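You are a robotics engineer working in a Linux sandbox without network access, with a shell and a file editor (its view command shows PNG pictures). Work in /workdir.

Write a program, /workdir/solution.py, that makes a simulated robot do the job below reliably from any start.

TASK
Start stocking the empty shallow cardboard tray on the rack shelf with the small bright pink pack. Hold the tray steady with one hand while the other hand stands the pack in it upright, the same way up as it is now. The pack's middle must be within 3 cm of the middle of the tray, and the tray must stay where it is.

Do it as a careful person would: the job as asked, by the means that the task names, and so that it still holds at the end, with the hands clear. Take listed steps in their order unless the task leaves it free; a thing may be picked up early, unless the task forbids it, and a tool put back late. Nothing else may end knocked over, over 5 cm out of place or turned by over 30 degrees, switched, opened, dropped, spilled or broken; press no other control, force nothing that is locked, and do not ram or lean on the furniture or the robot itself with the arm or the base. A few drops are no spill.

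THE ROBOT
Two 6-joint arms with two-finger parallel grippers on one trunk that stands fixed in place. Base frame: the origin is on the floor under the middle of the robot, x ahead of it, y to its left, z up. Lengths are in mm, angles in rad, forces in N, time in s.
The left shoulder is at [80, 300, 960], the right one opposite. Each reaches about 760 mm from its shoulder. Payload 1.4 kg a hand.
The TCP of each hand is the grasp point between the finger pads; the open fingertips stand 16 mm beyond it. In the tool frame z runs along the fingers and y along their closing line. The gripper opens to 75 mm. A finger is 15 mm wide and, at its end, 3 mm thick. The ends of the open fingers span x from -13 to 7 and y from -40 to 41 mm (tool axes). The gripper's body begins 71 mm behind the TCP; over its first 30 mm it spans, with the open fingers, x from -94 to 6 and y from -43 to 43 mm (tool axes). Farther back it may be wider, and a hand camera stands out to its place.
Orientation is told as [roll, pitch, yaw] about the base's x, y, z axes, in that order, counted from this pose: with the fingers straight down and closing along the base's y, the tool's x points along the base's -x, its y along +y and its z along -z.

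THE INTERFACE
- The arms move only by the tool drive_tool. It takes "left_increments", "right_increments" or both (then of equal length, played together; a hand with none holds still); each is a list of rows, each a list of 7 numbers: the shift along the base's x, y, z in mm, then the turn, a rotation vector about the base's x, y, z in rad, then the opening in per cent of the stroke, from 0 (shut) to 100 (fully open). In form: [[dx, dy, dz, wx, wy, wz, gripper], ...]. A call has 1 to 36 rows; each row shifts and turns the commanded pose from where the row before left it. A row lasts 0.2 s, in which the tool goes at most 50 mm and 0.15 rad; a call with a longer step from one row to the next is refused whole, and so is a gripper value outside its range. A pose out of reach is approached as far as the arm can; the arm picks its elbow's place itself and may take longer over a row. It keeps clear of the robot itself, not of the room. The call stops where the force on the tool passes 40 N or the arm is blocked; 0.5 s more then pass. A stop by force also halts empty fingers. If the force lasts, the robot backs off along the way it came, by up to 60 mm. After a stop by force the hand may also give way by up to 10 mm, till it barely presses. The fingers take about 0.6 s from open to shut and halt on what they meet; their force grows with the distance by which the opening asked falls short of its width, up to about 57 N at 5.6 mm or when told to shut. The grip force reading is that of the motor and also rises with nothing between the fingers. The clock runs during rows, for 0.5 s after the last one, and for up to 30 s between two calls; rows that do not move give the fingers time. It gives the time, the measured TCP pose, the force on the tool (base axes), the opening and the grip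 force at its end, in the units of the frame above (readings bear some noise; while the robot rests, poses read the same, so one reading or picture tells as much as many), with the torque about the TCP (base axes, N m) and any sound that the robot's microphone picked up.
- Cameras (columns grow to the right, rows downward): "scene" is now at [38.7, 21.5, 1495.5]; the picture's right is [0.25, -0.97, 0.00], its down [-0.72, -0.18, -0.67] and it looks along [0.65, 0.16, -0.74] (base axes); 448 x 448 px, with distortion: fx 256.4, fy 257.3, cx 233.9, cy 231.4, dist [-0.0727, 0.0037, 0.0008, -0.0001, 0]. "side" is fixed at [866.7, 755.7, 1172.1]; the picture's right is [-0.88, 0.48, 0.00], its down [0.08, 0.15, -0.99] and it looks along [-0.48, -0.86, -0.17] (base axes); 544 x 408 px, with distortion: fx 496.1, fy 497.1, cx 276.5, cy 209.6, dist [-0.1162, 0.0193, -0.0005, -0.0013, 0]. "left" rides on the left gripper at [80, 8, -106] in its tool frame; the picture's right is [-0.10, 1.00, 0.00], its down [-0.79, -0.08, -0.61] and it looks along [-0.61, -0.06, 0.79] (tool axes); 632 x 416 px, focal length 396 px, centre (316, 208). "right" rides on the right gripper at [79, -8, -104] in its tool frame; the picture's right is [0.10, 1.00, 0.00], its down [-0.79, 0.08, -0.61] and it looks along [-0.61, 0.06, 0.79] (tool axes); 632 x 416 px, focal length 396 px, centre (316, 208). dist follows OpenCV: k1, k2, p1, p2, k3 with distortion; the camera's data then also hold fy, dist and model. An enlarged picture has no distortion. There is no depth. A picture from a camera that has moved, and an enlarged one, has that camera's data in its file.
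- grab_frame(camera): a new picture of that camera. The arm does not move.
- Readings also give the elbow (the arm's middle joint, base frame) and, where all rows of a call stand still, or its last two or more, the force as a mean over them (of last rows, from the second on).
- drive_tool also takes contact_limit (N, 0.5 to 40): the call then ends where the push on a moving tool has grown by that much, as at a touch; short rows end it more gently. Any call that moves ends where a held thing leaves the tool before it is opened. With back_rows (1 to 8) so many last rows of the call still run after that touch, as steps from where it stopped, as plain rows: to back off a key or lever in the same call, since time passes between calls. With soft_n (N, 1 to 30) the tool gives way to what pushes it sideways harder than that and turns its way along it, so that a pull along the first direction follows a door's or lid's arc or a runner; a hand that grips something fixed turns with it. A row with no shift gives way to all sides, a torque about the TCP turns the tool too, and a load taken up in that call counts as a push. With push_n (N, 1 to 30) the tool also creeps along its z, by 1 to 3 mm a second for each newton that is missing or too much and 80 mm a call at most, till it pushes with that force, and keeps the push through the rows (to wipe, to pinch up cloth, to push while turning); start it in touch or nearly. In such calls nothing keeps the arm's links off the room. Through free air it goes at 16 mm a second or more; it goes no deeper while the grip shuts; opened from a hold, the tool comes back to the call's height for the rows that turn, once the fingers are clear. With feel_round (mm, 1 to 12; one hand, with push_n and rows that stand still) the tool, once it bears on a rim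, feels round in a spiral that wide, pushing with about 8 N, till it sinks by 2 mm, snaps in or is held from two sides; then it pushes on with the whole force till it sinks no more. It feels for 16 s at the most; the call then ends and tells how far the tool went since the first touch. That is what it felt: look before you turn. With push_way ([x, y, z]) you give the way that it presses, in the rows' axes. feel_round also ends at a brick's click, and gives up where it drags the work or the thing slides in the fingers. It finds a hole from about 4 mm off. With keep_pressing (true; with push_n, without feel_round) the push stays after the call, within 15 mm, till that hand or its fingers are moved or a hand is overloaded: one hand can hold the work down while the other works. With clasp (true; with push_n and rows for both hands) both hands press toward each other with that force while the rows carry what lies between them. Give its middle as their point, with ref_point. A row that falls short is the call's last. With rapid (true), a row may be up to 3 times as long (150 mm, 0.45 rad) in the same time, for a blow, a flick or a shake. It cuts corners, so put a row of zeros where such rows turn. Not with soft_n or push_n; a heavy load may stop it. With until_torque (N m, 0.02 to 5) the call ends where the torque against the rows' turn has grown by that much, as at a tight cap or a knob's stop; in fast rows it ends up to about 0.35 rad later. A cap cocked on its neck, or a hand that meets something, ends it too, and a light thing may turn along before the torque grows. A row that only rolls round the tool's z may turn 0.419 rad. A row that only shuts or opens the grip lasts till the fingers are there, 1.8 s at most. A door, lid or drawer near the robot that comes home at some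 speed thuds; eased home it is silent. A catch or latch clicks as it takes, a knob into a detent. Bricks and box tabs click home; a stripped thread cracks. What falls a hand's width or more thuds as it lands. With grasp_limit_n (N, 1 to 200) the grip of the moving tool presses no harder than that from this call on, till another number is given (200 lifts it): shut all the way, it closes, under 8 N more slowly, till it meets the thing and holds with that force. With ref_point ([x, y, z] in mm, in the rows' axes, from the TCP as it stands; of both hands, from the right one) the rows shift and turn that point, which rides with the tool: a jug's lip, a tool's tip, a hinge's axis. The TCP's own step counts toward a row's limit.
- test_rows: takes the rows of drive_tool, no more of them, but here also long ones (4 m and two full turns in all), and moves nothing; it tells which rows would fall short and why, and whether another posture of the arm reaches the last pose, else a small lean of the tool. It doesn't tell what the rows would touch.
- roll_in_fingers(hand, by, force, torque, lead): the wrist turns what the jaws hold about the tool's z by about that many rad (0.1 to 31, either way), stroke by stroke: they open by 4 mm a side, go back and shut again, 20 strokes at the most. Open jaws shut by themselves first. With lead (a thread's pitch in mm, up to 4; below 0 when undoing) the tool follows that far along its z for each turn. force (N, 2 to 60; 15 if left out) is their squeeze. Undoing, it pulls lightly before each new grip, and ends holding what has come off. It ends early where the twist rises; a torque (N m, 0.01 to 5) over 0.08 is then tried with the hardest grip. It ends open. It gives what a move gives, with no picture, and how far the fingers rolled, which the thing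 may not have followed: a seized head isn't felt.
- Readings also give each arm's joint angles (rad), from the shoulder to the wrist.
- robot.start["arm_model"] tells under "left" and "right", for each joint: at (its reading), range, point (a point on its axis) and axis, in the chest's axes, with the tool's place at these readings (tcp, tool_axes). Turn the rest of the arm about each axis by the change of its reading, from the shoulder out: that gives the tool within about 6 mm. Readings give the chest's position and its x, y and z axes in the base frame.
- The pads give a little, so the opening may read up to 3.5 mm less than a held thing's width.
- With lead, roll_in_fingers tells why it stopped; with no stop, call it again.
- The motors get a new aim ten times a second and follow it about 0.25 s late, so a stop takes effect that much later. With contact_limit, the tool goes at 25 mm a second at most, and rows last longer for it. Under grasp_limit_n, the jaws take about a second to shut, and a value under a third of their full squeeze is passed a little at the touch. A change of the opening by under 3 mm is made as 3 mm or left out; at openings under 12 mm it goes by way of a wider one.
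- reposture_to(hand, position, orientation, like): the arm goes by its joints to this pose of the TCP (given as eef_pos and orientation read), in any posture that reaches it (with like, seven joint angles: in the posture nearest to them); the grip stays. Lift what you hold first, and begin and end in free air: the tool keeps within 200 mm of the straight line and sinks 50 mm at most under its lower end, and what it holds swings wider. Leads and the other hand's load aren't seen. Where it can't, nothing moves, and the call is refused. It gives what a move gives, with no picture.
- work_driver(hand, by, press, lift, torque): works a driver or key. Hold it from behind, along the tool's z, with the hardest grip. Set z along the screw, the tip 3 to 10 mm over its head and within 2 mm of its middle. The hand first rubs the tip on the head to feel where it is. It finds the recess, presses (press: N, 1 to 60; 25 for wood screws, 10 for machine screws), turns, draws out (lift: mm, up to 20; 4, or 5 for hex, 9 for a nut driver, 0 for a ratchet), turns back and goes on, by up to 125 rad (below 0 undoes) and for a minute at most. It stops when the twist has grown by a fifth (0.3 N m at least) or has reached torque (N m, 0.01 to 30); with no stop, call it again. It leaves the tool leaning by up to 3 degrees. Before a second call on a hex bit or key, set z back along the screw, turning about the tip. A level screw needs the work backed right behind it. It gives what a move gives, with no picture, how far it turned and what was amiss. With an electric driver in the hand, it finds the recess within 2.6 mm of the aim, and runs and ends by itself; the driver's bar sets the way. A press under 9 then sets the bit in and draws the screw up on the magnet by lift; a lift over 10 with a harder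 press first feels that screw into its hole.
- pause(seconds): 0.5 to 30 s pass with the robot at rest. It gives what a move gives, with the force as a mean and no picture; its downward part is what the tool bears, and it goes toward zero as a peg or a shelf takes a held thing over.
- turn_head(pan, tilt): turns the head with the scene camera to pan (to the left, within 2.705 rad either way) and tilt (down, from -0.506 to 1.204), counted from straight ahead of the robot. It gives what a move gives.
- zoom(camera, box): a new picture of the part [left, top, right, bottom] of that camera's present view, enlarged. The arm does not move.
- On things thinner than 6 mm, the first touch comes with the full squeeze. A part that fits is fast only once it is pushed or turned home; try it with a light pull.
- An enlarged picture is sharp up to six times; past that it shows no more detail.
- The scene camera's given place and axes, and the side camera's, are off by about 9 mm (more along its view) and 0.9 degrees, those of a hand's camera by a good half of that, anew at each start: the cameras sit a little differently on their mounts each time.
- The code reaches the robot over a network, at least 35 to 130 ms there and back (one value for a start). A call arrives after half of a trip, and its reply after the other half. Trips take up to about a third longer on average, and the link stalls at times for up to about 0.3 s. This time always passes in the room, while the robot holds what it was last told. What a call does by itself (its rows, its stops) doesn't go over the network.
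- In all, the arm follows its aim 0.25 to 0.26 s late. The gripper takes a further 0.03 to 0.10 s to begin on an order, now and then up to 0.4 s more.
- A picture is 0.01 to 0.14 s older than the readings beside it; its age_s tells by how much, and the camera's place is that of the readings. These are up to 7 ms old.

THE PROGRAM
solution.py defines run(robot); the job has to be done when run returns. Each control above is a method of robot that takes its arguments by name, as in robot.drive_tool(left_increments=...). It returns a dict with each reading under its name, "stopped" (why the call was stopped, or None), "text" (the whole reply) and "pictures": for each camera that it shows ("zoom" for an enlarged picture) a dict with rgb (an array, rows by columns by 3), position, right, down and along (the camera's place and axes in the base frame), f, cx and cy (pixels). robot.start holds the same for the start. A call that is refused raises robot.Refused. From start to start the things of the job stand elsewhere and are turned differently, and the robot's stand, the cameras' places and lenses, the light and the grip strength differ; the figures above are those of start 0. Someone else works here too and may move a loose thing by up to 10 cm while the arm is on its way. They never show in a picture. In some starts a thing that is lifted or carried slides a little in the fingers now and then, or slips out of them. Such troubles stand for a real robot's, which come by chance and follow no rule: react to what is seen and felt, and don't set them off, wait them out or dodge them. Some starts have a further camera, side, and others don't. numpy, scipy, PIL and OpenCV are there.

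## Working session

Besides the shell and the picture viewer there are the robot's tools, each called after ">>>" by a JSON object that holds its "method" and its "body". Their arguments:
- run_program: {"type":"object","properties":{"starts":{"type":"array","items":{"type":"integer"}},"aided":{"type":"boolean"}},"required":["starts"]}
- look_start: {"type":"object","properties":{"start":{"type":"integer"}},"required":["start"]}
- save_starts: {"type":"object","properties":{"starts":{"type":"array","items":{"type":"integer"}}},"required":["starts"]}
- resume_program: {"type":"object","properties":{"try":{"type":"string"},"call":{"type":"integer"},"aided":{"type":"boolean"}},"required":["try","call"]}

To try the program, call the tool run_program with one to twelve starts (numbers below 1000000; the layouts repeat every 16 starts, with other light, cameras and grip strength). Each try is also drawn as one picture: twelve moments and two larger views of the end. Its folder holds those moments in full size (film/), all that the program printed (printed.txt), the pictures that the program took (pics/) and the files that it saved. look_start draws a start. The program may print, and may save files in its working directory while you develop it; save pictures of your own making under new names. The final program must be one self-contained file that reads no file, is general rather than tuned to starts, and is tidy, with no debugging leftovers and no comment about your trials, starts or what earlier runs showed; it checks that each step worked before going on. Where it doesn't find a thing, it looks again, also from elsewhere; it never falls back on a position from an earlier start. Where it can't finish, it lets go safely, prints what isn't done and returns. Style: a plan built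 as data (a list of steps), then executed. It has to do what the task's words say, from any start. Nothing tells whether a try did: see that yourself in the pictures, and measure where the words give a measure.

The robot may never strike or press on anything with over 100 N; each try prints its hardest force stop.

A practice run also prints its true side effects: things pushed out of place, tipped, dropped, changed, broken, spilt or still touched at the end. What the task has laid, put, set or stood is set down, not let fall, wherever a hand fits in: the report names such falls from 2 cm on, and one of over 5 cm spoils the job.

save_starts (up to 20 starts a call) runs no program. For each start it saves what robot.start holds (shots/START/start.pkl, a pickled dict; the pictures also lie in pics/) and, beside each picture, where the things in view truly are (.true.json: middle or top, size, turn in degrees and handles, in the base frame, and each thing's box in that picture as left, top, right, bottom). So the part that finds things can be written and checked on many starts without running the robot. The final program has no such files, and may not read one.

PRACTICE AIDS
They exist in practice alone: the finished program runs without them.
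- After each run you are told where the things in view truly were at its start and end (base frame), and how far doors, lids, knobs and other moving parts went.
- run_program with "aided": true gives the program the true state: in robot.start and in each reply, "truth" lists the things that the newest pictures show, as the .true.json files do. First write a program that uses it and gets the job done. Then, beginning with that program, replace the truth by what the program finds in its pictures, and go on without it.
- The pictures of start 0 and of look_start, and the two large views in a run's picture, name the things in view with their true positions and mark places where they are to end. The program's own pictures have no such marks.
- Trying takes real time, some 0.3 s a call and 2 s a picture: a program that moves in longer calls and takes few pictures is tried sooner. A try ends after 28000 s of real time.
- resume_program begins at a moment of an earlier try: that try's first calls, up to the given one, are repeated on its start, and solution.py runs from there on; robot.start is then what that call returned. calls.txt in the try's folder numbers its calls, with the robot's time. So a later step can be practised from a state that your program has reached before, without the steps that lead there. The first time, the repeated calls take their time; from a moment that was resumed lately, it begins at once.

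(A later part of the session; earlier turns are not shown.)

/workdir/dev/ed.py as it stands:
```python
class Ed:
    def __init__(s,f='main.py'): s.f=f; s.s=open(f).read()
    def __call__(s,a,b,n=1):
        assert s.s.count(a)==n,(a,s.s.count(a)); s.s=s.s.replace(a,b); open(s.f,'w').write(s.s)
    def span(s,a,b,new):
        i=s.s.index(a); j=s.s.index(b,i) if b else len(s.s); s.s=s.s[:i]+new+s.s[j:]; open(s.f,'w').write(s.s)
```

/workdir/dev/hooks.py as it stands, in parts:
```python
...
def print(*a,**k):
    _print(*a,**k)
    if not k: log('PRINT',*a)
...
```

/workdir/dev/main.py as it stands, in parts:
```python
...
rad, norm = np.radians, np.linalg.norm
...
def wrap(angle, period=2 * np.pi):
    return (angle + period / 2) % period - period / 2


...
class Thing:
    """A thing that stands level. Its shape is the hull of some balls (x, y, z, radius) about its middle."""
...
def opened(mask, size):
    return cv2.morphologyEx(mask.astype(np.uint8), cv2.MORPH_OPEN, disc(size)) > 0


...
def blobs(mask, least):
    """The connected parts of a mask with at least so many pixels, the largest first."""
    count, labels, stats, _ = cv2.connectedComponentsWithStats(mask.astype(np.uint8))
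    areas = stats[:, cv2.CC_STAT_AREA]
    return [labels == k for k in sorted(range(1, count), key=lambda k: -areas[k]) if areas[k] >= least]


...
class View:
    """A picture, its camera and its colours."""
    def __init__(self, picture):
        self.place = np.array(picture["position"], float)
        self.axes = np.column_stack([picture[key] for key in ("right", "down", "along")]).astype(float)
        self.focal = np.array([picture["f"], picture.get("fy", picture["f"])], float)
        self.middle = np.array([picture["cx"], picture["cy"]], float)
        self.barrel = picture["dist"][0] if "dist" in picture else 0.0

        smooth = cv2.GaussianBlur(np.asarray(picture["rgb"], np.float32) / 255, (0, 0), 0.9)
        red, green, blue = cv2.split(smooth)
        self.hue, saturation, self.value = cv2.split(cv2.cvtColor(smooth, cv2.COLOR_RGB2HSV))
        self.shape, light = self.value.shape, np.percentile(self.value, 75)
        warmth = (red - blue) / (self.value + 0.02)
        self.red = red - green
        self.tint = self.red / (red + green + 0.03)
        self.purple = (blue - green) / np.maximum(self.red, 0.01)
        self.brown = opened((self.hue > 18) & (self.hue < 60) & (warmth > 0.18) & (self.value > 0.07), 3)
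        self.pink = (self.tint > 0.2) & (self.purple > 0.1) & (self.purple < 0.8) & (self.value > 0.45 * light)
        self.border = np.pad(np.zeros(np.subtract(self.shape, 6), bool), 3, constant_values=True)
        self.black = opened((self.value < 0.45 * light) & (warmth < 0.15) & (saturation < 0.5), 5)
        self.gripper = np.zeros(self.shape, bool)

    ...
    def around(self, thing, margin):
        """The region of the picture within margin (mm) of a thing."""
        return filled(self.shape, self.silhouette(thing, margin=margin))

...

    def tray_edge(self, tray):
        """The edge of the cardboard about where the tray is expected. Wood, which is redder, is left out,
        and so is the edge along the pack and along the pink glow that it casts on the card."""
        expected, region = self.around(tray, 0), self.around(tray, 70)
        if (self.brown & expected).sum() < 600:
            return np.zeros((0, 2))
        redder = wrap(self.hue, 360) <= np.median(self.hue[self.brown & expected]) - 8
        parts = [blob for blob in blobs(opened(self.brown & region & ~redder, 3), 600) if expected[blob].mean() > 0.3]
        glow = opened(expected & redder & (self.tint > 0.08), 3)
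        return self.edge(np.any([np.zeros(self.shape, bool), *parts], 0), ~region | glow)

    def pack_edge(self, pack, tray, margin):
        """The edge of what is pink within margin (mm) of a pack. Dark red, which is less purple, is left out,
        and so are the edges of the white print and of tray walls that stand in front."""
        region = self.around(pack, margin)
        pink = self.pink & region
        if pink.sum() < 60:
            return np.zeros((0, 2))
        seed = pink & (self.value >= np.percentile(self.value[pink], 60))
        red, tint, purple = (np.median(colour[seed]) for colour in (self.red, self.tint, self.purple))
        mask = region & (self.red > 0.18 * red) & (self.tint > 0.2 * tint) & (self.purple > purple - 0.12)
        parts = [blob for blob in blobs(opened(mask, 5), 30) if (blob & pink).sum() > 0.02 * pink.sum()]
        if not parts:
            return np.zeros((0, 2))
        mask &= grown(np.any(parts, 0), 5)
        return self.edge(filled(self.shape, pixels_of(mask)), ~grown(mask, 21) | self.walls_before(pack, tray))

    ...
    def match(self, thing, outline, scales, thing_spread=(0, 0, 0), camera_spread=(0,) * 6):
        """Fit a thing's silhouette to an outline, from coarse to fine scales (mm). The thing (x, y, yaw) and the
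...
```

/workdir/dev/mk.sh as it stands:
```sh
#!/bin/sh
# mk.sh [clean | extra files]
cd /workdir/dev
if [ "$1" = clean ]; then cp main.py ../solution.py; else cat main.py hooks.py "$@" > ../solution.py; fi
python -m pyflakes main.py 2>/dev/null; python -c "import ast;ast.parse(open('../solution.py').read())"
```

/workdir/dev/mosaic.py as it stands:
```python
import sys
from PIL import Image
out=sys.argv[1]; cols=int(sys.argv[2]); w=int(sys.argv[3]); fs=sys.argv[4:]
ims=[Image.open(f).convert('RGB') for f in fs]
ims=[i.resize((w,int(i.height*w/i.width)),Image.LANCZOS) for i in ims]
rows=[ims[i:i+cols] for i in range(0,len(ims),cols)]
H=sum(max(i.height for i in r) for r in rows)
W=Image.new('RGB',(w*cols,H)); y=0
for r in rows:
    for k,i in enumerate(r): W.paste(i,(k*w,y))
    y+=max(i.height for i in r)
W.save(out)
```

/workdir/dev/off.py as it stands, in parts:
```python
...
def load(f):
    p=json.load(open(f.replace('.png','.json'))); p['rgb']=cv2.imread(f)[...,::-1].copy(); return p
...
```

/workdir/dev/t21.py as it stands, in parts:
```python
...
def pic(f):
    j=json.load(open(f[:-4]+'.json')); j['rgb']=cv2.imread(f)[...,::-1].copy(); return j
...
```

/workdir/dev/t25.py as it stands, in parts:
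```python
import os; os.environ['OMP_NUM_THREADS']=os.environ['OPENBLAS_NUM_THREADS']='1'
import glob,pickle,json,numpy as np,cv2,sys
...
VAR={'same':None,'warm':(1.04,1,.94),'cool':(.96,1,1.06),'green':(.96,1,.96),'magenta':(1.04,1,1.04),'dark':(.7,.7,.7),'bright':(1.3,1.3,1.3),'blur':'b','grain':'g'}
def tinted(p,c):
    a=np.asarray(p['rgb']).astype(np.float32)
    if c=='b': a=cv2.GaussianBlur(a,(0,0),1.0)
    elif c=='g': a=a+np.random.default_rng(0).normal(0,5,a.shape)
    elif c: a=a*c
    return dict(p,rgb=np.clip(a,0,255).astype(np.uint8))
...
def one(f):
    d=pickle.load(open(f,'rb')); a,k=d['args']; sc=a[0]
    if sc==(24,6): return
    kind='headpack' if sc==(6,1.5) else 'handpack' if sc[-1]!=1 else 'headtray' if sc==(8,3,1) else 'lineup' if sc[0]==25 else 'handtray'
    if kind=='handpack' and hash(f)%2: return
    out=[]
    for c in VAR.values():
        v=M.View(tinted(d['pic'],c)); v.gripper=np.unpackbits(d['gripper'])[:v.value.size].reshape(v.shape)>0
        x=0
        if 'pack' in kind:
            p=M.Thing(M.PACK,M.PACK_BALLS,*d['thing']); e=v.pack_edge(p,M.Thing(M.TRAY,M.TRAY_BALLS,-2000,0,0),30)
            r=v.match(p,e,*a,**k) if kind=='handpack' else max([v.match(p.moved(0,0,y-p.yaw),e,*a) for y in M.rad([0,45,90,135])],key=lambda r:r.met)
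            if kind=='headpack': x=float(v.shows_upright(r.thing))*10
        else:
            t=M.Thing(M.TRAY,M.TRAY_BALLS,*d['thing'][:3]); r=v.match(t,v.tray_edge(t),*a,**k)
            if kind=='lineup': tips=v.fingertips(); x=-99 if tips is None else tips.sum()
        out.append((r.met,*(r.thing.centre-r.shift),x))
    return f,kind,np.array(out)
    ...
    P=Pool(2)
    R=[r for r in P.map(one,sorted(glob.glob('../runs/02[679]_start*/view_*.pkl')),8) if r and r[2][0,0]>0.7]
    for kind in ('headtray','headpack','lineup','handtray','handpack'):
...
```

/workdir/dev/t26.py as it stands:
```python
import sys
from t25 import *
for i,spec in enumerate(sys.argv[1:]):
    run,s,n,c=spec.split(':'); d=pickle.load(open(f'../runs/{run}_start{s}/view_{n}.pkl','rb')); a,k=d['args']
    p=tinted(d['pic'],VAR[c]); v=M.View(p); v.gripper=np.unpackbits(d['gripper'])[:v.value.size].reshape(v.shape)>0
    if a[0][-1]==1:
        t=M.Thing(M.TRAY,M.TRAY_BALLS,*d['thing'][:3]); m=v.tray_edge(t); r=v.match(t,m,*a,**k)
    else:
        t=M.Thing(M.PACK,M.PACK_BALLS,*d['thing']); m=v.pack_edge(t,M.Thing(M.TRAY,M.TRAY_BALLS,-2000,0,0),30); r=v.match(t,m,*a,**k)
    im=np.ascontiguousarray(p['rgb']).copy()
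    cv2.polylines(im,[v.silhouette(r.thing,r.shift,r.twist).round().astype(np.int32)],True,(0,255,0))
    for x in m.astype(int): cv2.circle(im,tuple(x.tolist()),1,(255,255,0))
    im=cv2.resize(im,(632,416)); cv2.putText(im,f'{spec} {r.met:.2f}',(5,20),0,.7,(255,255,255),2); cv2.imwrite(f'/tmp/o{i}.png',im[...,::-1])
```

View /tmp/m.png

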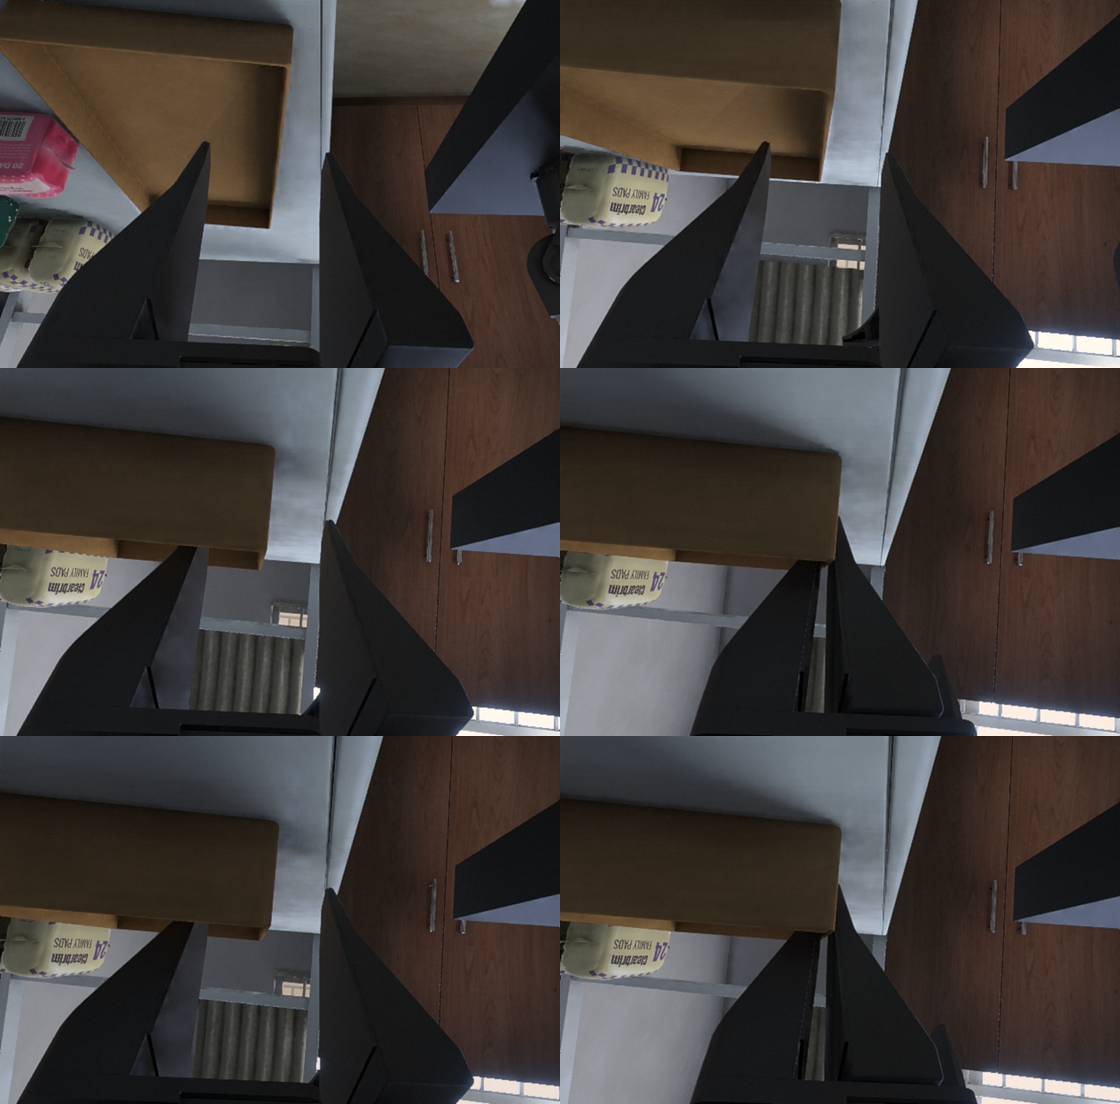

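```bash
cd /workdir/dev; cat t21.py | head -20; cat > t29.py <<'E'
import sys,numpy as np,cv2
import main as M
from t21 import pic
for i,f in enumerate(sys.argv[1:]):
    p=pic(f); v=M.View(p); im=np.ascontiguousarray(p['rgb']).copy()
    ex=v.around(M.Thing(M.TRAY,M.TRAY_BALLS,432,230,M.rad(-100)),0)
    h=np.median(v.hue[v.brown&ex]); redder=M.wrap(v.hue,360)<=h-8
    rgb=cv2.GaussianBlur(im.astype(np.float32)/255,(0,0),.9); w=(rgb[...,0]-rgb[...,2])/(v.value+.02)
    print(f[-14:],'hue',h,'warmth',np.percentile(w[v.brown&ex],[5,25,50,75,95]).round(2))
    im[v.brown&~redder]=(255,255,0); im[v.brown&redder]=(255,0,0)
    cv2.imwrite(f'/tmp/o{i}.png',im[...,::-1])
E
D=../runs/037_start60066/pics; python t29.py $D/061_right.png $D/063_right.png $D/092_right.png $D/094_right.png; python mosaic.py /tmp/m.png 2 560 /tmp/o0.png /tmp/o1.png /tmp/o2.png /tmp/o3.png
```

```text
import sys,json,numpy as np,cv2
import main as M
def pic(f):
    j=json.load(open(f[:-4]+'.json')); j['rgb']=cv2.imread(f)[...,::-1].copy(); return j
if __name__=='__main__':
  ims=[]
  for n in ('003_scene','049_scene','116_scene'):
    p=pic(f'../runs/032_start20238/pics/{n}.png'); v=M.View(p)
    B=M.blobs(M.grown(v.pink&(v.purple>0.3),5),10)
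    print(n,'light',np.percentile(v.value,75),[(int(b.sum()),M.pixels_of(b).mean(0).round().tolist()) for b in B])
    im=p['rgb'].copy(); ims.append(im); m=im.copy(); m[v.pink]=(255,255,0); m[v.pink&(v.purple>0.3)]=(0,255,0); ims.append(m)
  z=pic('../runs/032_start20238/pics/117_zoom.png')['rgb']; z5=pic('../runs/032_start20238/pics/005_zoom.png')['rgb']
  r=lambda a:cv2.resize(a,(448,448))
  cv2.imwrite('/tmp/m.png',np.vstack([np.hstack([ims[0],ims[1],r(z5)]),np.hstack([ims[4],ims[5],r(z)])])[...,::-1])
/061_right.png hue 32.054005 warmth [0.35 0.38 0.39 0.4  0.42]
/063_right.png hue 32.394875 warmth [0.34 0.38 0.38 0.39 0.4 ]
/092_right.png hue 32.06481 warmth [0.36 0.39 0.4  0.4  0.41]
/094_right.png hue 32.390762 warmth [0.35 0.38 0.39 0.39 0.4 ]
```

View /tmp/m.png

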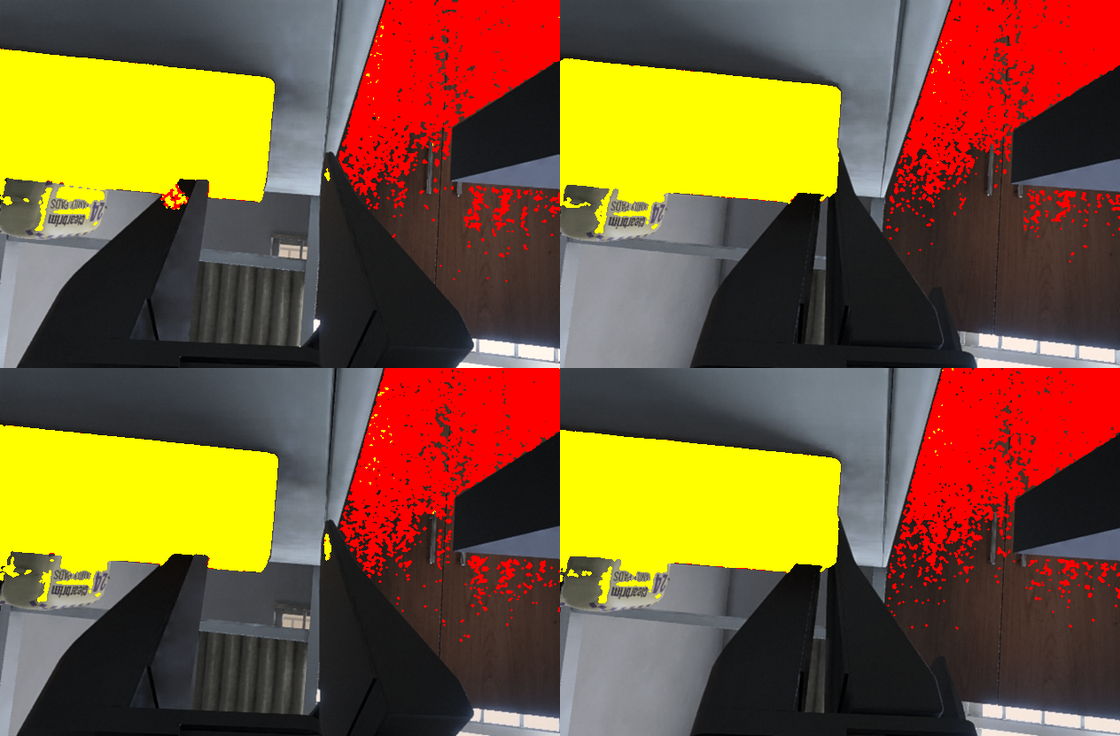

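```bash
cd /workdir/dev; cp main.py main_h.py; python - <<'E'
from ed import Ed
e=Ed()
e('''        warmth = (red - blue) / (self.value + 0.02)
''','''        self.warmth = warmth = (red - blue) / (self.value + 0.02)
''')
E
cat > t30.py <<'E'
import os; os.environ['OMP_NUM_THREADS']=os.environ['OPENBLAS_NUM_THREADS']='1'
import glob,pickle,numpy as np,cv2,sys
import main as M
from main import *
from t25 import VAR,tinted
def edge(self,tray,share,hi,absolute):
    expected, region = self.around(tray, 0), self.around(tray, 70)
    seed=self.brown&expected
    if seed.sum() < 600: return np.zeros((0, 2))
    hue = wrap(self.hue, 360)-np.median(self.hue[seed]); redder=hue<=-8
    card=(hue>-8)&(hue<hi)&(self.warmth>share*np.median(self.warmth[seed]))&(self.brown if absolute else self.value>0.07)
    parts = [blob for blob in blobs(opened(card & region, 3), 600) if expected[blob].mean() > 0.3]
    glow = opened(expected & redder & (self.tint > 0.08), 3)
    return self.edge(np.any([np.zeros(self.shape, bool), *parts], 0), ~region | glow)
OPT=eval(sys.argv[1]) if len(sys.argv)>1 else []
V=['same','warm','cool','green','grain']
def one(f):
    d=pickle.load(open(f,'rb')); a,k=d['args']; sc=a[0]
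    if sc[-1]!=1: return
    kind='headtray' if sc==(8,3,1) else 'lineup' if sc[0]==25 else 'handtray'
    if kind!='handtray' and int(f[-7:-4])%3: return
    out=[]
    for c in V:
        v=M.View(tinted(d['pic'],VAR[c])); v.gripper=np.unpackbits(d['gripper'])[:v.value.size].reshape(v.shape)>0
        t=M.Thing(M.TRAY,M.TRAY_BALLS,*d['thing'][:3]); o=[]
        for op in OPT:
            r=v.match(t,edge(v,t,*op),*a,**k); o.append((r.met,*(r.thing.centre-r.shift)))
        out.append(o)
    return f,kind,np.array(out)
if __name__=='__main__':
    from multiprocessing import Pool
    R=[r for r in Pool(2).map(one,sorted(glob.glob('../runs/02[679]_start*/view_*.pkl')),8) if r and r[2][0,0,0]>0.6]
    pickle.dump(R,open('/tmp/t30.pkl','wb'))
    for kind in ('headtray','lineup','handtray'):
        A=np.array([r[2] for r in R if r[1]==kind]); print(kind,len(A))
        for j,op in enumerate(OPT):
            d=np.linalg.norm(A[:,:,j,1:]-A[:,:1,0,1:],axis=-1)
            print('  ',op,*[f"{c}:{(A[:,i,j,0]<.62).sum()}/{(A[:,i,j,0]<.8).sum()}/{(d[:,i]>5).sum()}" for i,c in enumerate(V)],'min same',A[:,0,j,0].min().round(2))
E
timeout 570 python t30.py "[(0,60,1),(0,12,1),(0.5,14,1),(0.6,14,1),(0.45,14,0),(0.55,14,0)]"
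```

```text
headtray 18
   (0, 60, 1) same:0/0/0 warm:0/0/0 cool:0/0/0 green:0/0/0 grain:0/0/0 min same 0.92
   (0, 12, 1) same:0/0/0 warm:0/0/0 cool:0/0/0 green:0/0/0 grain:0/0/0 min same 0.92
   (0.5, 14, 1) same:0/0/0 warm:0/0/0 cool:0/0/0 green:0/0/0 grain:0/0/0 min same 0.91
   (0.6, 14, 1) same:0/0/0 warm:0/0/0 cool:0/0/0 green:0/0/0 grain:0/0/0 min same 0.89
   (0.45, 14, 0) same:0/0/0 warm:0/0/0 cool:0/0/0 green:0/0/0 grain:0/0/0 min same 0.92
   (0.55, 14, 0) same:0/0/0 warm:0/0/0 cool:0/0/0 green:0/0/0 grain:0/0/0 min same 0.9
lineup 18
   (0, 60, 1) same:0/0/0 warm:0/0/0 cool:0/0/0 green:0/0/0 grain:0/0/0 min same 0.98
   (0, 12, 1) same:0/0/0 warm:0/0/0 cool:0/0/0 green:0/0/0 grain:0/1/0 min same 0.98
   (0.5, 14, 1) same:0/0/0 warm:0/0/0 cool:0/0/0 green:0/0/0 grain:0/0/0 min same 0.98
   (0.6, 14, 1) same:0/0/0 warm:0/0/0 cool:0/0/0 green:0/0/0 grain:0/1/0 min same 0.98
   (0.45, 14, 0) same:0/0/0 warm:0/0/0 cool:0/0/0 green:0/0/0 grain:0/0/0 min same 0.98
   (0.55, 14, 0) same:0/0/0 warm:0/0/0 cool:0/0/0 green:0/0/0 grain:0/1/0 min same 0.98
handtray 128
   (0, 60, 1) same:0/1/0 warm:9/15/3 cool:2/6/4 green:0/3/3 grain:4/10/1 min same 0.67
   (0, 12, 1) same:0/1/0 warm:6/7/2 cool:2/7/5 green:0/3/3 grain:11/32/13 min same 0.67
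   (0.5, 14, 1) same:0/1/0 warm:1/3/0 cool:2/6/4 green:0/3/3 grain:8/26/11 min same 0.67
   (0.6, 14, 1) same:0/1/0 warm:1/3/0 cool:2/7/5 green:0/3/3 grain:8/28/15 min same 0.67
   (0.45, 14, 0) same:0/1/0 warm:4/5/1 cool:0/3/3 green:0/3/3 grain:8/25/6 min same 0.66
   (0.55, 14, 0) same:0/1/0 warm:1/3/0 cool:0/3/3 green:0/3/3 grain:8/26/12 min same 0.67
```

```bash
cd /workdir/dev; timeout 570 python t30.py "[(0,60,1),(0.5,28,0),(0.55,28,0),(0.55,20,0),(0.5,20,0),(0.55,28,1)]" | tail -7
```

```text
handtray 128
   (0, 60, 1) same:0/1/0 warm:9/15/3 cool:2/6/4 green:0/3/3 grain:4/10/1 min same 0.67
   (0.5, 28, 0) same:0/1/0 warm:1/10/0 cool:0/2/3 green:0/3/3 grain:0/8/0 min same 0.67
   (0.55, 28, 0) same:0/1/0 warm:1/3/0 cool:0/2/3 green:0/3/3 grain:0/11/1 min same 0.67
   (0.55, 20, 0) same:0/1/0 warm:1/3/0 cool:0/2/3 green:0/3/3 grain:5/13/1 min same 0.67
   (0.5, 20, 0) same:0/1/0 warm:1/9/0 cool:0/2/3 green:0/3/3 grain:4/11/2 min same 0.67
   (0.55, 28, 1) same:0/1/0 warm:1/3/0 cool:2/6/4 green:0/3/3 grain:4/11/1 min same 0.67
```

```bash
cd /workdir/dev; python - <<'E'
import pickle,numpy as np
R=pickle.load(open('/tmp/t30.pkl','rb')); V=['same','warm','cool','green','grain']
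for f,k,A in R:
    d=np.linalg.norm(A[:,2,1:]-A[0,0,1:],axis=-1)
    for i,c in enumerate(V):
        if (A[i,2,0]<.72 or d[i]>4): print(f[8:],k,c,A[i,0,0].round(2),A[i,2,0].round(2),d[i].round(1))
E
python - <<'E'
import os; os.chdir('/workdir/dev')
from ed import Ed
e=Ed()
e('''        self.warmth = warmth = (red - blue) / (self.value + 0.02)
''','''        self.warmth = (red - blue) / (self.value + 0.02)
''')
e("(warmth > 0.18)","(self.warmth > 0.18)")
e("(warmth < 0.15)","(self.warmth < 0.15)")
e.span("    def tray_edge(self, tray):","    def pack_edge",'''    def tray_edge(self, tray):
        """The edge of the cardboard about where the tray is expected. What is paler or, like wood, redder is
        left out, and so is the edge along the pack and along the pink glow that it casts on the card."""
        expected, region = self.around(tray, 0), self.around(tray, 70)
        seed = self.brown & expected
        if seed.sum() < 600:
            return np.zeros((0, 2))
        hue, warmth = wrap(self.hue, 360) - np.median(self.hue[seed]), self.warmth / np.median(self.warmth[seed])
        card = region & (hue > -8) & (hue < 28) & (warmth > 0.55) & (self.value > 0.07)
        parts = [blob for blob in blobs(opened(card, 3), 600) if expected[blob].mean() > 0.3]
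        glow = opened(expected & (hue <= -8) & (self.tint > 0.08), 3)
        return self.edge(np.any([np.zeros(self.shape, bool), *parts], 0), ~region | glow)

''')
E
python -m pyflakes main.py; awk 'length>120' main.py
```

```text
026_start2018/view_051.pkl handtray grain 0.87 0.88 6.3
026_start2018/view_055.pkl handtray cool 0.72 0.92 6.6
026_start2018/view_055.pkl handtray green 0.85 0.96 6.3
026_start2018/view_055.pkl handtray grain 0.58 0.7 1.0
026_start2018/view_057.pkl handtray cool 0.67 0.96 6.7
026_start2018/view_057.pkl handtray green 0.82 0.97 6.5
026_start2018/view_057.pkl handtray grain 0.58 0.71 0.9
027_start852/view_042.pkl handtray warm 0.39 0.69 4.6
029_start11/view_036.pkl handtray same 0.67 0.67 0.2
029_start11/view_036.pkl handtray warm 0.6 0.6 1.1
029_start11/view_036.pkl handtray grain 0.66 0.66 0.9
029_start8/view_040.pkl handtray grain 0.72 0.69 2.4
029_start8/view_048.pkl handtray grain 0.48 0.62 1.5
029_start8/view_050.pkl handtray cool 0.45 0.82 8.2
029_start8/view_050.pkl handtray green 0.89 0.97 8.3
029_start8/view_050.pkl handtray grain 0.43 0.68 1.3
python3.13: No module named pyflakes
```

```bash
cd /workdir/dev; python t26.py 026:2018:055:same 026:2018:055:cool 029:8:050:same 029:8:050:cool 029:11:036:same 027:852:042:warm; python mosaic.py /tmp/m.png 2 560 /tmp/o[0-5].png
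```

```text
(no output)
```

View /tmp/m.png

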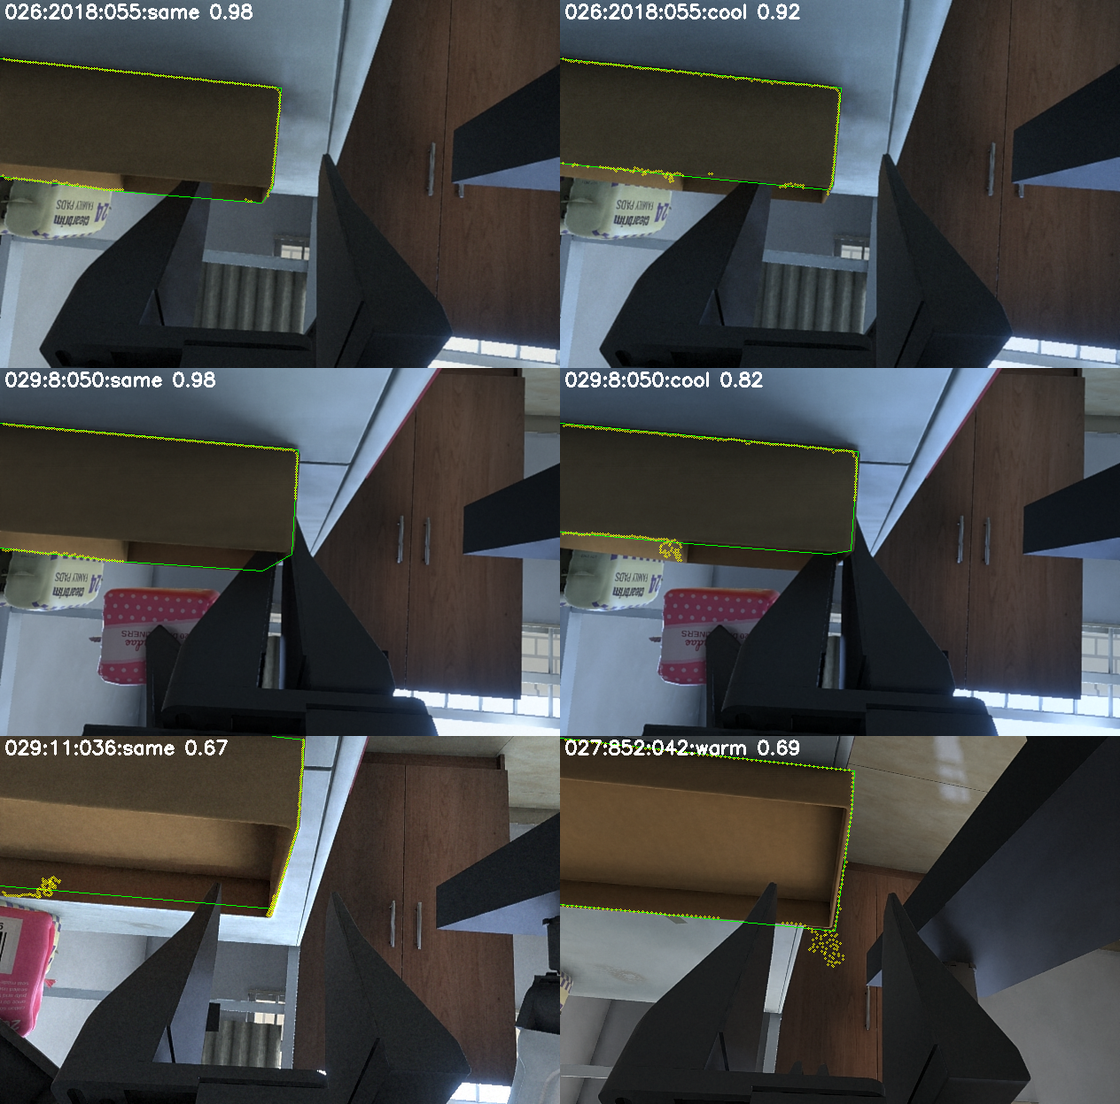

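```bash
cd /workdir; dev/mk.sh clean; cmp dev/main.py solution.py && echo same
```

```text
same
```

>>> {"method": "run_program", "body": {"starts": [60066,70264,70297,70330,70363,70396,70429,70462,70495]}}

```text
start 60066: the program ran to its end; ended at 130 s after 88 calls; force stops 0; side effects: none; picture: runs/038_start60066/film.png
truly, at the start (base frame, mm): cardboard tray middle [432.0, 230.0, 887.0], turned -100.0 degrees; liner pack middle [596.0, 172.0, 902.0], turned -175.0 degrees; delivery tray top [432.0, 230.0, 876.0], turned -100.0 degrees
truly, at the end (base frame, mm): cardboard tray middle [434.0, 228.0, 887.0], turned -101.0 degrees; liner pack middle [427.0, 232.0, 907.0]; delivery tray top [434.0, 228.0, 876.0], turned -101.0 degrees
truly, parts that move: soap pump slides from 0 (shut) to 13 (open) mm: -0 at the start, -0 to -0 on the way, -0 at the end
Done: the pack stands upright in the middle of the tray.

start 70264: the program ran to its end; ended at 144 s after 92 calls; force stops 0; side effects: none; picture: runs/038_start70264/film.png
truly, at the start (base frame, mm): cardboard tray middle [473.0, 201.0, 887.0], turned -96.0 degrees; liner pack middle [670.0, 105.0, 902.0], turned 22.0 degrees; delivery tray top [473.0, 201.0, 876.0], turned -96.0 degrees; black flask flip lid middle [444.0, -354.0, 532.0], turned to 0.5 degrees (shut 0.0, open 125.0); black flask lock ring middle [413.0, -329.0, 511.0], turned to 0.0 degrees (shut 0.0, open 120.0); black flask button middle [414.0, -330.0, 504.0], slid to -0.0 (shut 0.0, open 3.0); black flask head middle [443.0, -353.0, 504.0], turned -128.0 degrees; green flask flip lid middle [442.0, -458.0, 527.0], turned to 0.6 degrees (shut 0.0, open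 125.0); green flask lock ring middle [412.0, -441.0, 507.0], turned to 0.0 degrees (shut 0.0, open 120.0); green flask button middle [413.0, -441.0, 500.0], slid to -0.0 (shut 0.0, open 3.0); green flask head middle [442.0, -458.0, 500.0], turned -120.0 degrees
truly, at the end (base frame, mm): cardboard tray middle [474.0, 201.0, 887.0], turned -96.0 degrees; liner pack middle [464.0, 195.0, 907.0]; delivery tray top [474.0, 201.0, 876.0], turned -96.0 degrees
truly, parts that move: black flask flip lid turns from 0 (shut) to 125 (open) degrees: 0.5 at the start, 0.5 to 0.5 on the way, 0.5 at the end; black flask lock ring turns from 0 (shut) to 120 (open) degrees: 0 at the start, 0 to 0 on the way, 0 at the end; black flask button slides from 0 (shut) to 3 (open) mm: -0 at the start, -0 to -0 on the way, -0 at the end; green flask flip lid turns from 0 (shut) to 125 (open) degrees: 0.6 at the start, 0.6 to 0.6 on the way, 0.6 at the end; green flask lock ring turns from 0 (shut) to 120 (open) degrees: 0 at the start, 0 to 0 on the way, 0 at the end; green flask button slides from 0 (shut) to 3 (open) mm: -0 at the start, -0 to -0 on the way, -0 at the end; soap pump slides from 0 (shut) to 13 (open) mm: -0 at the start, -0 to -0 on the way, -0 at the end
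Done: the pack stands upright in the middle of the tray.

start 70297: the program ran to its end; ended at 154 s after 101 calls; force stops 0; side effects: none; picture: runs/038_start70297/film.png
truly, at the start (base frame, mm): cardboard tray middle [443.0, 21.0, 887.0], turned 92.0 degrees; liner pack middle [667.0, 51.0, 902.0], turned -103.0 degrees; delivery tray top [443.0, 21.0, 876.0], turned 92.0 degrees; black flask flip lid middle [444.0, -404.0, 532.0], turned to 0.5 degrees (shut 0.0, open 125.0); black flask lock ring middle [413.0, -379.0, 511.0], turned to 0.0 degrees (shut 0.0, open 120.0); black flask button middle [414.0, -380.0, 504.0], slid to -0.0 (shut 0.0, open 3.0); black flask head middle [443.0, -403.0, 504.0], turned -128.0 degrees; green flask flip lid middle [442.0, -508.0, 527.0], turned to 0.6 degrees (shut 0.0, open 125.0); green flask lock ring middle [412.0, -491.0, 507.0], turned to 0.0 degrees (shut 0.0, open 120.0); green flask button middle [413.0, -491.0, 500.0], slid to -0.0 (shut 0.0, open 3.0)
truly, at the end (base frame, mm): cardboard tray middle [442.0, 20.0, 887.0], turned 92.0 degrees; liner pack middle [437.0, 26.0, 907.0]; delivery tray top [442.0, 20.0, 876.0], turned 92.0 degrees
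truly, parts that move: black flask flip lid turns from 0 (shut) to 125 (open) degrees: 0.5 at the start, 0.5 to 0.5 on the way, 0.5 at the end; black flask lock ring turns from 0 (shut) to 120 (open) degrees: 0 at the start, 0 to 0 on the way, 0 at the end; black flask button slides from 0 (shut) to 3 (open) mm: -0 at the start, -0 to -0 on the way, -0 at the end; green flask flip lid turns from 0 (shut) to 125 (open) degrees: 0.6 at the start, 0.6 to 0.6 on the way, 0.6 at the end; green flask lock ring turns from 0 (shut) to 120 (open) degrees: 0 at the start, 0 to 0 on the way, 0 at the end; green flask button slides from 0 (shut) to 3 (open) mm: -0 at the start, -0 to -0 on the way, -0 at the end; soap pump slides from 0 (shut) to 13 (open) mm: -0 at the start, -0 to -0 on the way, -0 at the end
Done: the pack stands upright in the middle of the tray.

start 70330: the program ran to its end; ended at 141 s after 90 calls; force stops 0; side effects: none; picture: runs/038_start70330/film.png
truly, at the start (base frame, mm): cardboard tray middle [452.0, 12.0, 887.0], turned 106.0 degrees; liner pack middle [694.0, -60.0, 902.0], turned 145.0 degrees; delivery tray top [452.0, 12.0, 876.0], turned 106.0 degrees; black flask flip lid middle [444.0, -354.0, 532.0], turned to 0.5 degrees (shut 0.0, open 125.0); black flask lock ring middle [413.0, -329.0, 511.0], turned to 0.0 degrees (shut 0.0, open 120.0); black flask button middle [414.0, -330.0, 504.0], slid to -0.0 (shut 0.0, open 3.0); black flask head middle [443.0, -353.0, 504.0], turned -128.0 degrees; green flask flip lid middle [442.0, -458.0, 527.0], turned to 0.6 degrees (shut 0.0, open 125.0); green flask lock ring middle [412.0, -441.0, 507.0], turned to 0.0 degrees (shut 0.0, open 120.0); green flask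 button middle [413.0, -441.0, 500.0], slid to -0.0 (shut 0.0, open 3.0); green flask head middle [442.0, -458.0, 500.0], turned -120.0 degrees
truly, at the end (base frame, mm): cardboard tray middle [452.0, 12.0, 887.0], turned 106.0 degrees; liner pack middle [447.0, 13.0, 907.0]; delivery tray top [452.0, 12.0, 876.0], turned 106.0 degrees
truly, parts that move: black flask flip lid turns from 0 (shut) to 125 (open) degrees: 0.5 at the start, 0.5 to 0.5 on the way, 0.5 at the end; black flask lock ring turns from 0 (shut) to 120 (open) degrees: 0 at the start, 0 to 0 on the way, 0 at the end; black flask button slides from 0 (shut) to 3 (open) mm: -0 at the start, -0 to -0 on the way, -0 at the end; green flask flip lid turns from 0 (shut) to 125 (open) degrees: 0.6 at the start, 0.6 to 0.6 on the way, 0.6 at the end; green flask lock ring turns from 0 (shut) to 120 (open) degrees: 0 at the start, 0 to 0 on the way, 0 at the end; green flask button slides from 0 (shut) to 3 (open) mm: -0 at the start, -0 to -0 on the way, -0 at the end; soap pump slides from 0 (shut) to 13 (open) mm: -0 at the start, -0 to -0 on the way, -0 at the end
Done: the pack stands upright in the middle of the tray.

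start 70363: the program ran to its end; ended at 85 s after 54 calls; force stops 0; side effects: none; picture: runs/038_start70363/film.png
truly, at the start (base frame, mm): cardboard tray middle [530.0, 66.0, 887.0], turned -6.0 degrees; liner pack middle [489.0, -144.0, 902.0], turned 123.0 degrees; delivery tray top [530.0, 66.0, 876.0], turned -6.0 degrees; black flask flip lid middle [444.0, -404.0, 532.0], turned to 0.5 degrees (shut 0.0, open 125.0); black flask lock ring middle [413.0, -379.0, 511.0], turned to 0.0 degrees (shut 0.0, open 120.0); black flask button middle [414.0, -380.0, 504.0], slid to -0.0 (shut 0.0, open 3.0); black flask head middle [443.0, -403.0, 504.0], turned -128.0 degrees; green flask flip lid middle [442.0, -508.0, 527.0], turned to 0.6 degrees (shut 0.0, open 125.0); green flask lock ring middle [412.0, -491.0, 507.0], turned to 0.0 degrees (shut 0.0, open 120.0); green flask button middle [413.0, -491.0, 500.0], slid to -0.0 (shut 0.0, open 3.0)
truly, at the end (base frame, mm): cardboard tray middle [531.0, 66.0, 887.0], turned -6.0 degrees; liner pack middle [538.0, 59.0, 907.0]; delivery tray top [531.0, 66.0, 876.0], turned -6.0 degrees
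truly, parts that move: black flask flip lid turns from 0 (shut) to 125 (open) degrees: 0.5 at the start, 0.5 to 0.5 on the way, 0.5 at the end; black flask lock ring turns from 0 (shut) to 120 (open) degrees: 0 at the start, 0 to 0 on the way, 0 at the end; black flask button slides from 0 (shut) to 3 (open) mm: -0 at the start, -0 to -0 on the way, -0 at the end; green flask flip lid turns from 0 (shut) to 125 (open) degrees: 0.6 at the start, 0.6 to 0.6 on the way, 0.6 at the end; green flask lock ring turns from 0 (shut) to 120 (open) degrees: 0 at the start, 0 to 0 on the way, 0 at the end; green flask button slides from 0 (shut) to 3 (open) mm: -0 at the start, -0 to -0 on the way, -0 at the end
Done: the pack stands upright in the middle of the tray.

start 70396: the program ran to its end; ended at 135 s after 97 calls; force stops 0; side effects: none; picture: runs/038_start70396/film.png
truly, at the start (base frame, mm): cardboard tray middle [485.0, 31.0, 887.0], turned 102.0 degrees; liner pack middle [754.0, -93.0, 902.0], turned -134.0 degrees; delivery tray top [485.0, 31.0, 876.0], turned 102.0 degrees; black flask flip lid middle [494.0, -404.0, 532.0], turned to 0.5 degrees (shut 0.0, open 125.0); black flask lock ring middle [463.0, -379.0, 511.0], turned to 0.0 degrees (shut 0.0, open 120.0); black flask button middle [464.0, -380.0, 504.0], slid to -0.0 (shut 0.0, open 3.0); black flask head middle [493.0, -403.0, 504.0], turned -128.0 degrees
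truly, at the end (base frame, mm): cardboard tray middle [485.0, 31.0, 887.0], turned 102.0 degrees; liner pack middle [482.0, 30.0, 907.0]; delivery tray top [485.0, 31.0, 876.0], turned 102.0 degrees
truly, parts that move: black flask flip lid turns from 0 (shut) to 125 (open) degrees: 0.5 at the start, 0.5 to 0.5 on the way, 0.5 at the end; black flask lock ring turns from 0 (shut) to 120 (open) degrees: 0 at the start, 0 to 0 on the way, 0 at the end; black flask button slides from 0 (shut) to 3 (open) mm: -0 at the start, -0 to -0 on the way, -0 at the end; bench scale tare button slides from 0 (shut) to 2 (open) mm: -0 at the start, -0 to -0 on the way, -0 at the end; soap pump slides from 0 (shut) to 13 (open) mm: -0 at the start, -0 to -0 on the way, -0 at the end
Done: the pack stands upright in the middle of the tray.

start 70429: the program ran to its end; ended at 79 s after 55 calls; force stops 0; side effects: none; picture: runs/038_start70429/film.png
truly, at the start (base frame, mm): cardboard tray middle [525.0, 88.0, 887.0], turned 89.0 degrees; liner pack middle [664.0, -133.0, 902.0], turned -179.0 degrees; delivery tray top [525.0, 88.0, 876.0], turned 89.0 degrees; black flask flip lid middle [444.0, -404.0, 532.0], turned to 0.5 degrees (shut 0.0, open 125.0); black flask lock ring middle [413.0, -379.0, 511.0], turned to 0.0 degrees (shut 0.0, open 120.0); black flask button middle [414.0, -380.0, 504.0], slid to -0.0 (shut 0.0, open 3.0); black flask head middle [443.0, -403.0, 504.0], turned -128.0 degrees; green flask flip lid middle [442.0, -508.0, 527.0], turned to 0.6 degrees (shut 0.0, open 125.0); green flask lock ring middle [412.0, -491.0, 507.0], turned to 0.0 degrees (shut 0.0, open 120.0); green flask button middle [413.0, -491.0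, 500.0], slid to -0.0 (shut 0.0, open 3.0)
truly, at the end (base frame, mm): cardboard tray middle [525.0, 88.0, 887.0], turned 89.0 degrees; liner pack middle [526.0, 85.0, 907.0]; delivery tray top [525.0, 88.0, 876.0], turned 89.0 degrees
truly, parts that move: black flask flip lid turns from 0 (shut) to 125 (open) degrees: 0.5 at the start, 0.5 to 0.5 on the way, 0.5 at the end; black flask lock ring turns from 0 (shut) to 120 (open) degrees: 0 at the start, 0 to 0 on the way, 0 at the end; black flask button slides from 0 (shut) to 3 (open) mm: -0 at the start, -0 to -0 on the way, -0 at the end; green flask flip lid turns from 0 (shut) to 125 (open) degrees: 0.6 at the start, 0.6 to 0.6 on the way, 0.6 at the end; green flask lock ring turns from 0 (shut) to 120 (open) degrees: 0 at the start, 0 to 0 on the way, 0 at the end; green flask button slides from 0 (shut) to 3 (open) mm: -0 at the start, -0 to -0 on the way, -0 at the end; bench scale tare button slides from 0 (shut) to 2 (open) mm: -0 at the start, -0 to -0 on the way, -0 at the end
Done: the pack stands upright in the middle of the tray.

start 70462: the program ran to its end; ended at 140 s after 95 calls; force stops 0; side effects: none; picture: runs/038_start70462/film.png
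truly, at the start (base frame, mm): cardboard tray middle [425.0, -175.0, 887.0], turned 92.0 degrees; liner pack middle [595.0, -125.0, 902.0], turned -29.0 degrees; delivery tray top [425.0, -175.0, 876.0], turned 92.0 degrees; black flask flip lid middle [394.0, -404.0, 532.0], turned to 0.5 degrees (shut 0.0, open 125.0); black flask lock ring middle [363.0, -379.0, 511.0], turned to 0.0 degrees (shut 0.0, open 120.0); black flask button middle [364.0, -380.0, 504.0], slid to -0.0 (shut 0.0, open 3.0); green flask flip lid middle [392.0, -508.0, 527.0], turned to 0.6 degrees (shut 0.0, open 125.0); black flask head middle [393.0, -403.0, 504.0], turned -128.0 degrees; green flask lock ring middle [362.0, -491.0, 507.0], turned to 0.0 degrees (shut 0.0, open 120.0); green flask button middle [363.0, -491.0, 500.0], slid to -0.0 (shut 0.0, open 3.0); green flask head middle [392.0, -508.0, 500.0], turned -120.0 degrees
truly, at the end (base frame, mm): cardboard tray middle [424.0, -175.0, 887.0], turned 93.0 degrees; liner pack middle [419.0, -175.0, 907.0]; delivery tray top [424.0, -175.0, 876.0], turned 93.0 degrees
truly, parts that move: black flask flip lid turns from 0 (shut) to 125 (open) degrees: 0.5 at the start, 0.5 to 0.5 on the way, 0.5 at the end; black flask lock ring turns from 0 (shut) to 120 (open) degrees: 0 at the start, 0 to 0 on the way, 0 at the end; black flask button slides from 0 (shut) to 3 (open) mm: -0 at the start, -0 to -0 on the way, -0 at the end; green flask flip lid turns from 0 (shut) to 125 (open) degrees: 0.6 at the start, 0.6 to 0.6 on the way, 0.6 at the end; green flask lock ring turns from 0 (shut) to 120 (open) degrees: 0 at the start, 0 to 0 on the way, 0 at the end; green flask button slides from 0 (shut) to 3 (open) mm: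 -0 at the start, -0 to -0 on the way, -0 at the end; bench scale tare button slides from 0 (shut) to 2 (open) mm: -0 at the start, -0 to -0 on the way, -0 at the end
Done: the pack stands upright in the middle of the tray.

start 70495: the program ran to its end; ended at 80 s after 51 calls; force stops 0; side effects: none; picture: runs/038_start70495/film.png
truly, at the start (base frame, mm): cardboard tray middle [450.0, -3.0, 887.0], turned 95.0 degrees; liner pack middle [623.0, 0.0, 902.0], turned -22.0 degrees; delivery tray top [450.0, -3.0, 876.0], turned 95.0 degrees; black flask flip lid middle [444.0, -404.0, 532.0], turned to 0.5 degrees (shut 0.0, open 125.0); black flask lock ring middle [413.0, -379.0, 511.0], turned to 0.0 degrees (shut 0.0, open 120.0); black flask button middle [414.0, -380.0, 504.0], slid to -0.0 (shut 0.0, open 3.0); black flask head middle [443.0, -403.0, 504.0], turned -128.0 degrees; green flask flip lid middle [442.0, -508.0, 527.0], turned to 0.6 degrees (shut 0.0, open 125.0); green flask lock ring middle [412.0, -491.0, 507.0], turned to 0.0 degrees (shut 0.0, open 120.0); green flask button middle [413.0, -491.0, 500.0], slid to -0.0 (shut 0.0, open 3.0)
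truly, at the end (base frame, mm): cardboard tray middle [450.0, -4.0, 887.0], turned 95.0 degrees; liner pack middle [447.0, 1.0, 907.0]; delivery tray top [450.0, -4.0, 876.0], turned 95.0 degrees
truly, parts that move: black flask flip lid turns from 0 (shut) to 125 (open) degrees: 0.5 at the start, 0.5 to 0.5 on the way, 0.5 at the end; black flask lock ring turns from 0 (shut) to 120 (open) degrees: 0 at the start, 0 to 0 on the way, 0 at the end; black flask button slides from 0 (shut) to 3 (open) mm: -0 at the start, -0 to -0 on the way, -0 at the end; green flask flip lid turns from 0 (shut) to 125 (open) degrees: 0.6 at the start, 0.6 to 0.6 on the way, 0.6 at the end; green flask lock ring turns from 0 (shut) to 120 (open) degrees: 0 at the start, 0 to 0 on the way, 0 at the end; green flask button slides from 0 (shut) to 3 (open) mm: -0 at the start, -0 to -0 on the way, -0 at the end; soap pump slides from 0 (shut) to 13 (open) mm: -0 at the start, -0 to -0 on the way, -0 at the end
Done: the pack stands upright in the middle of the tray.
```

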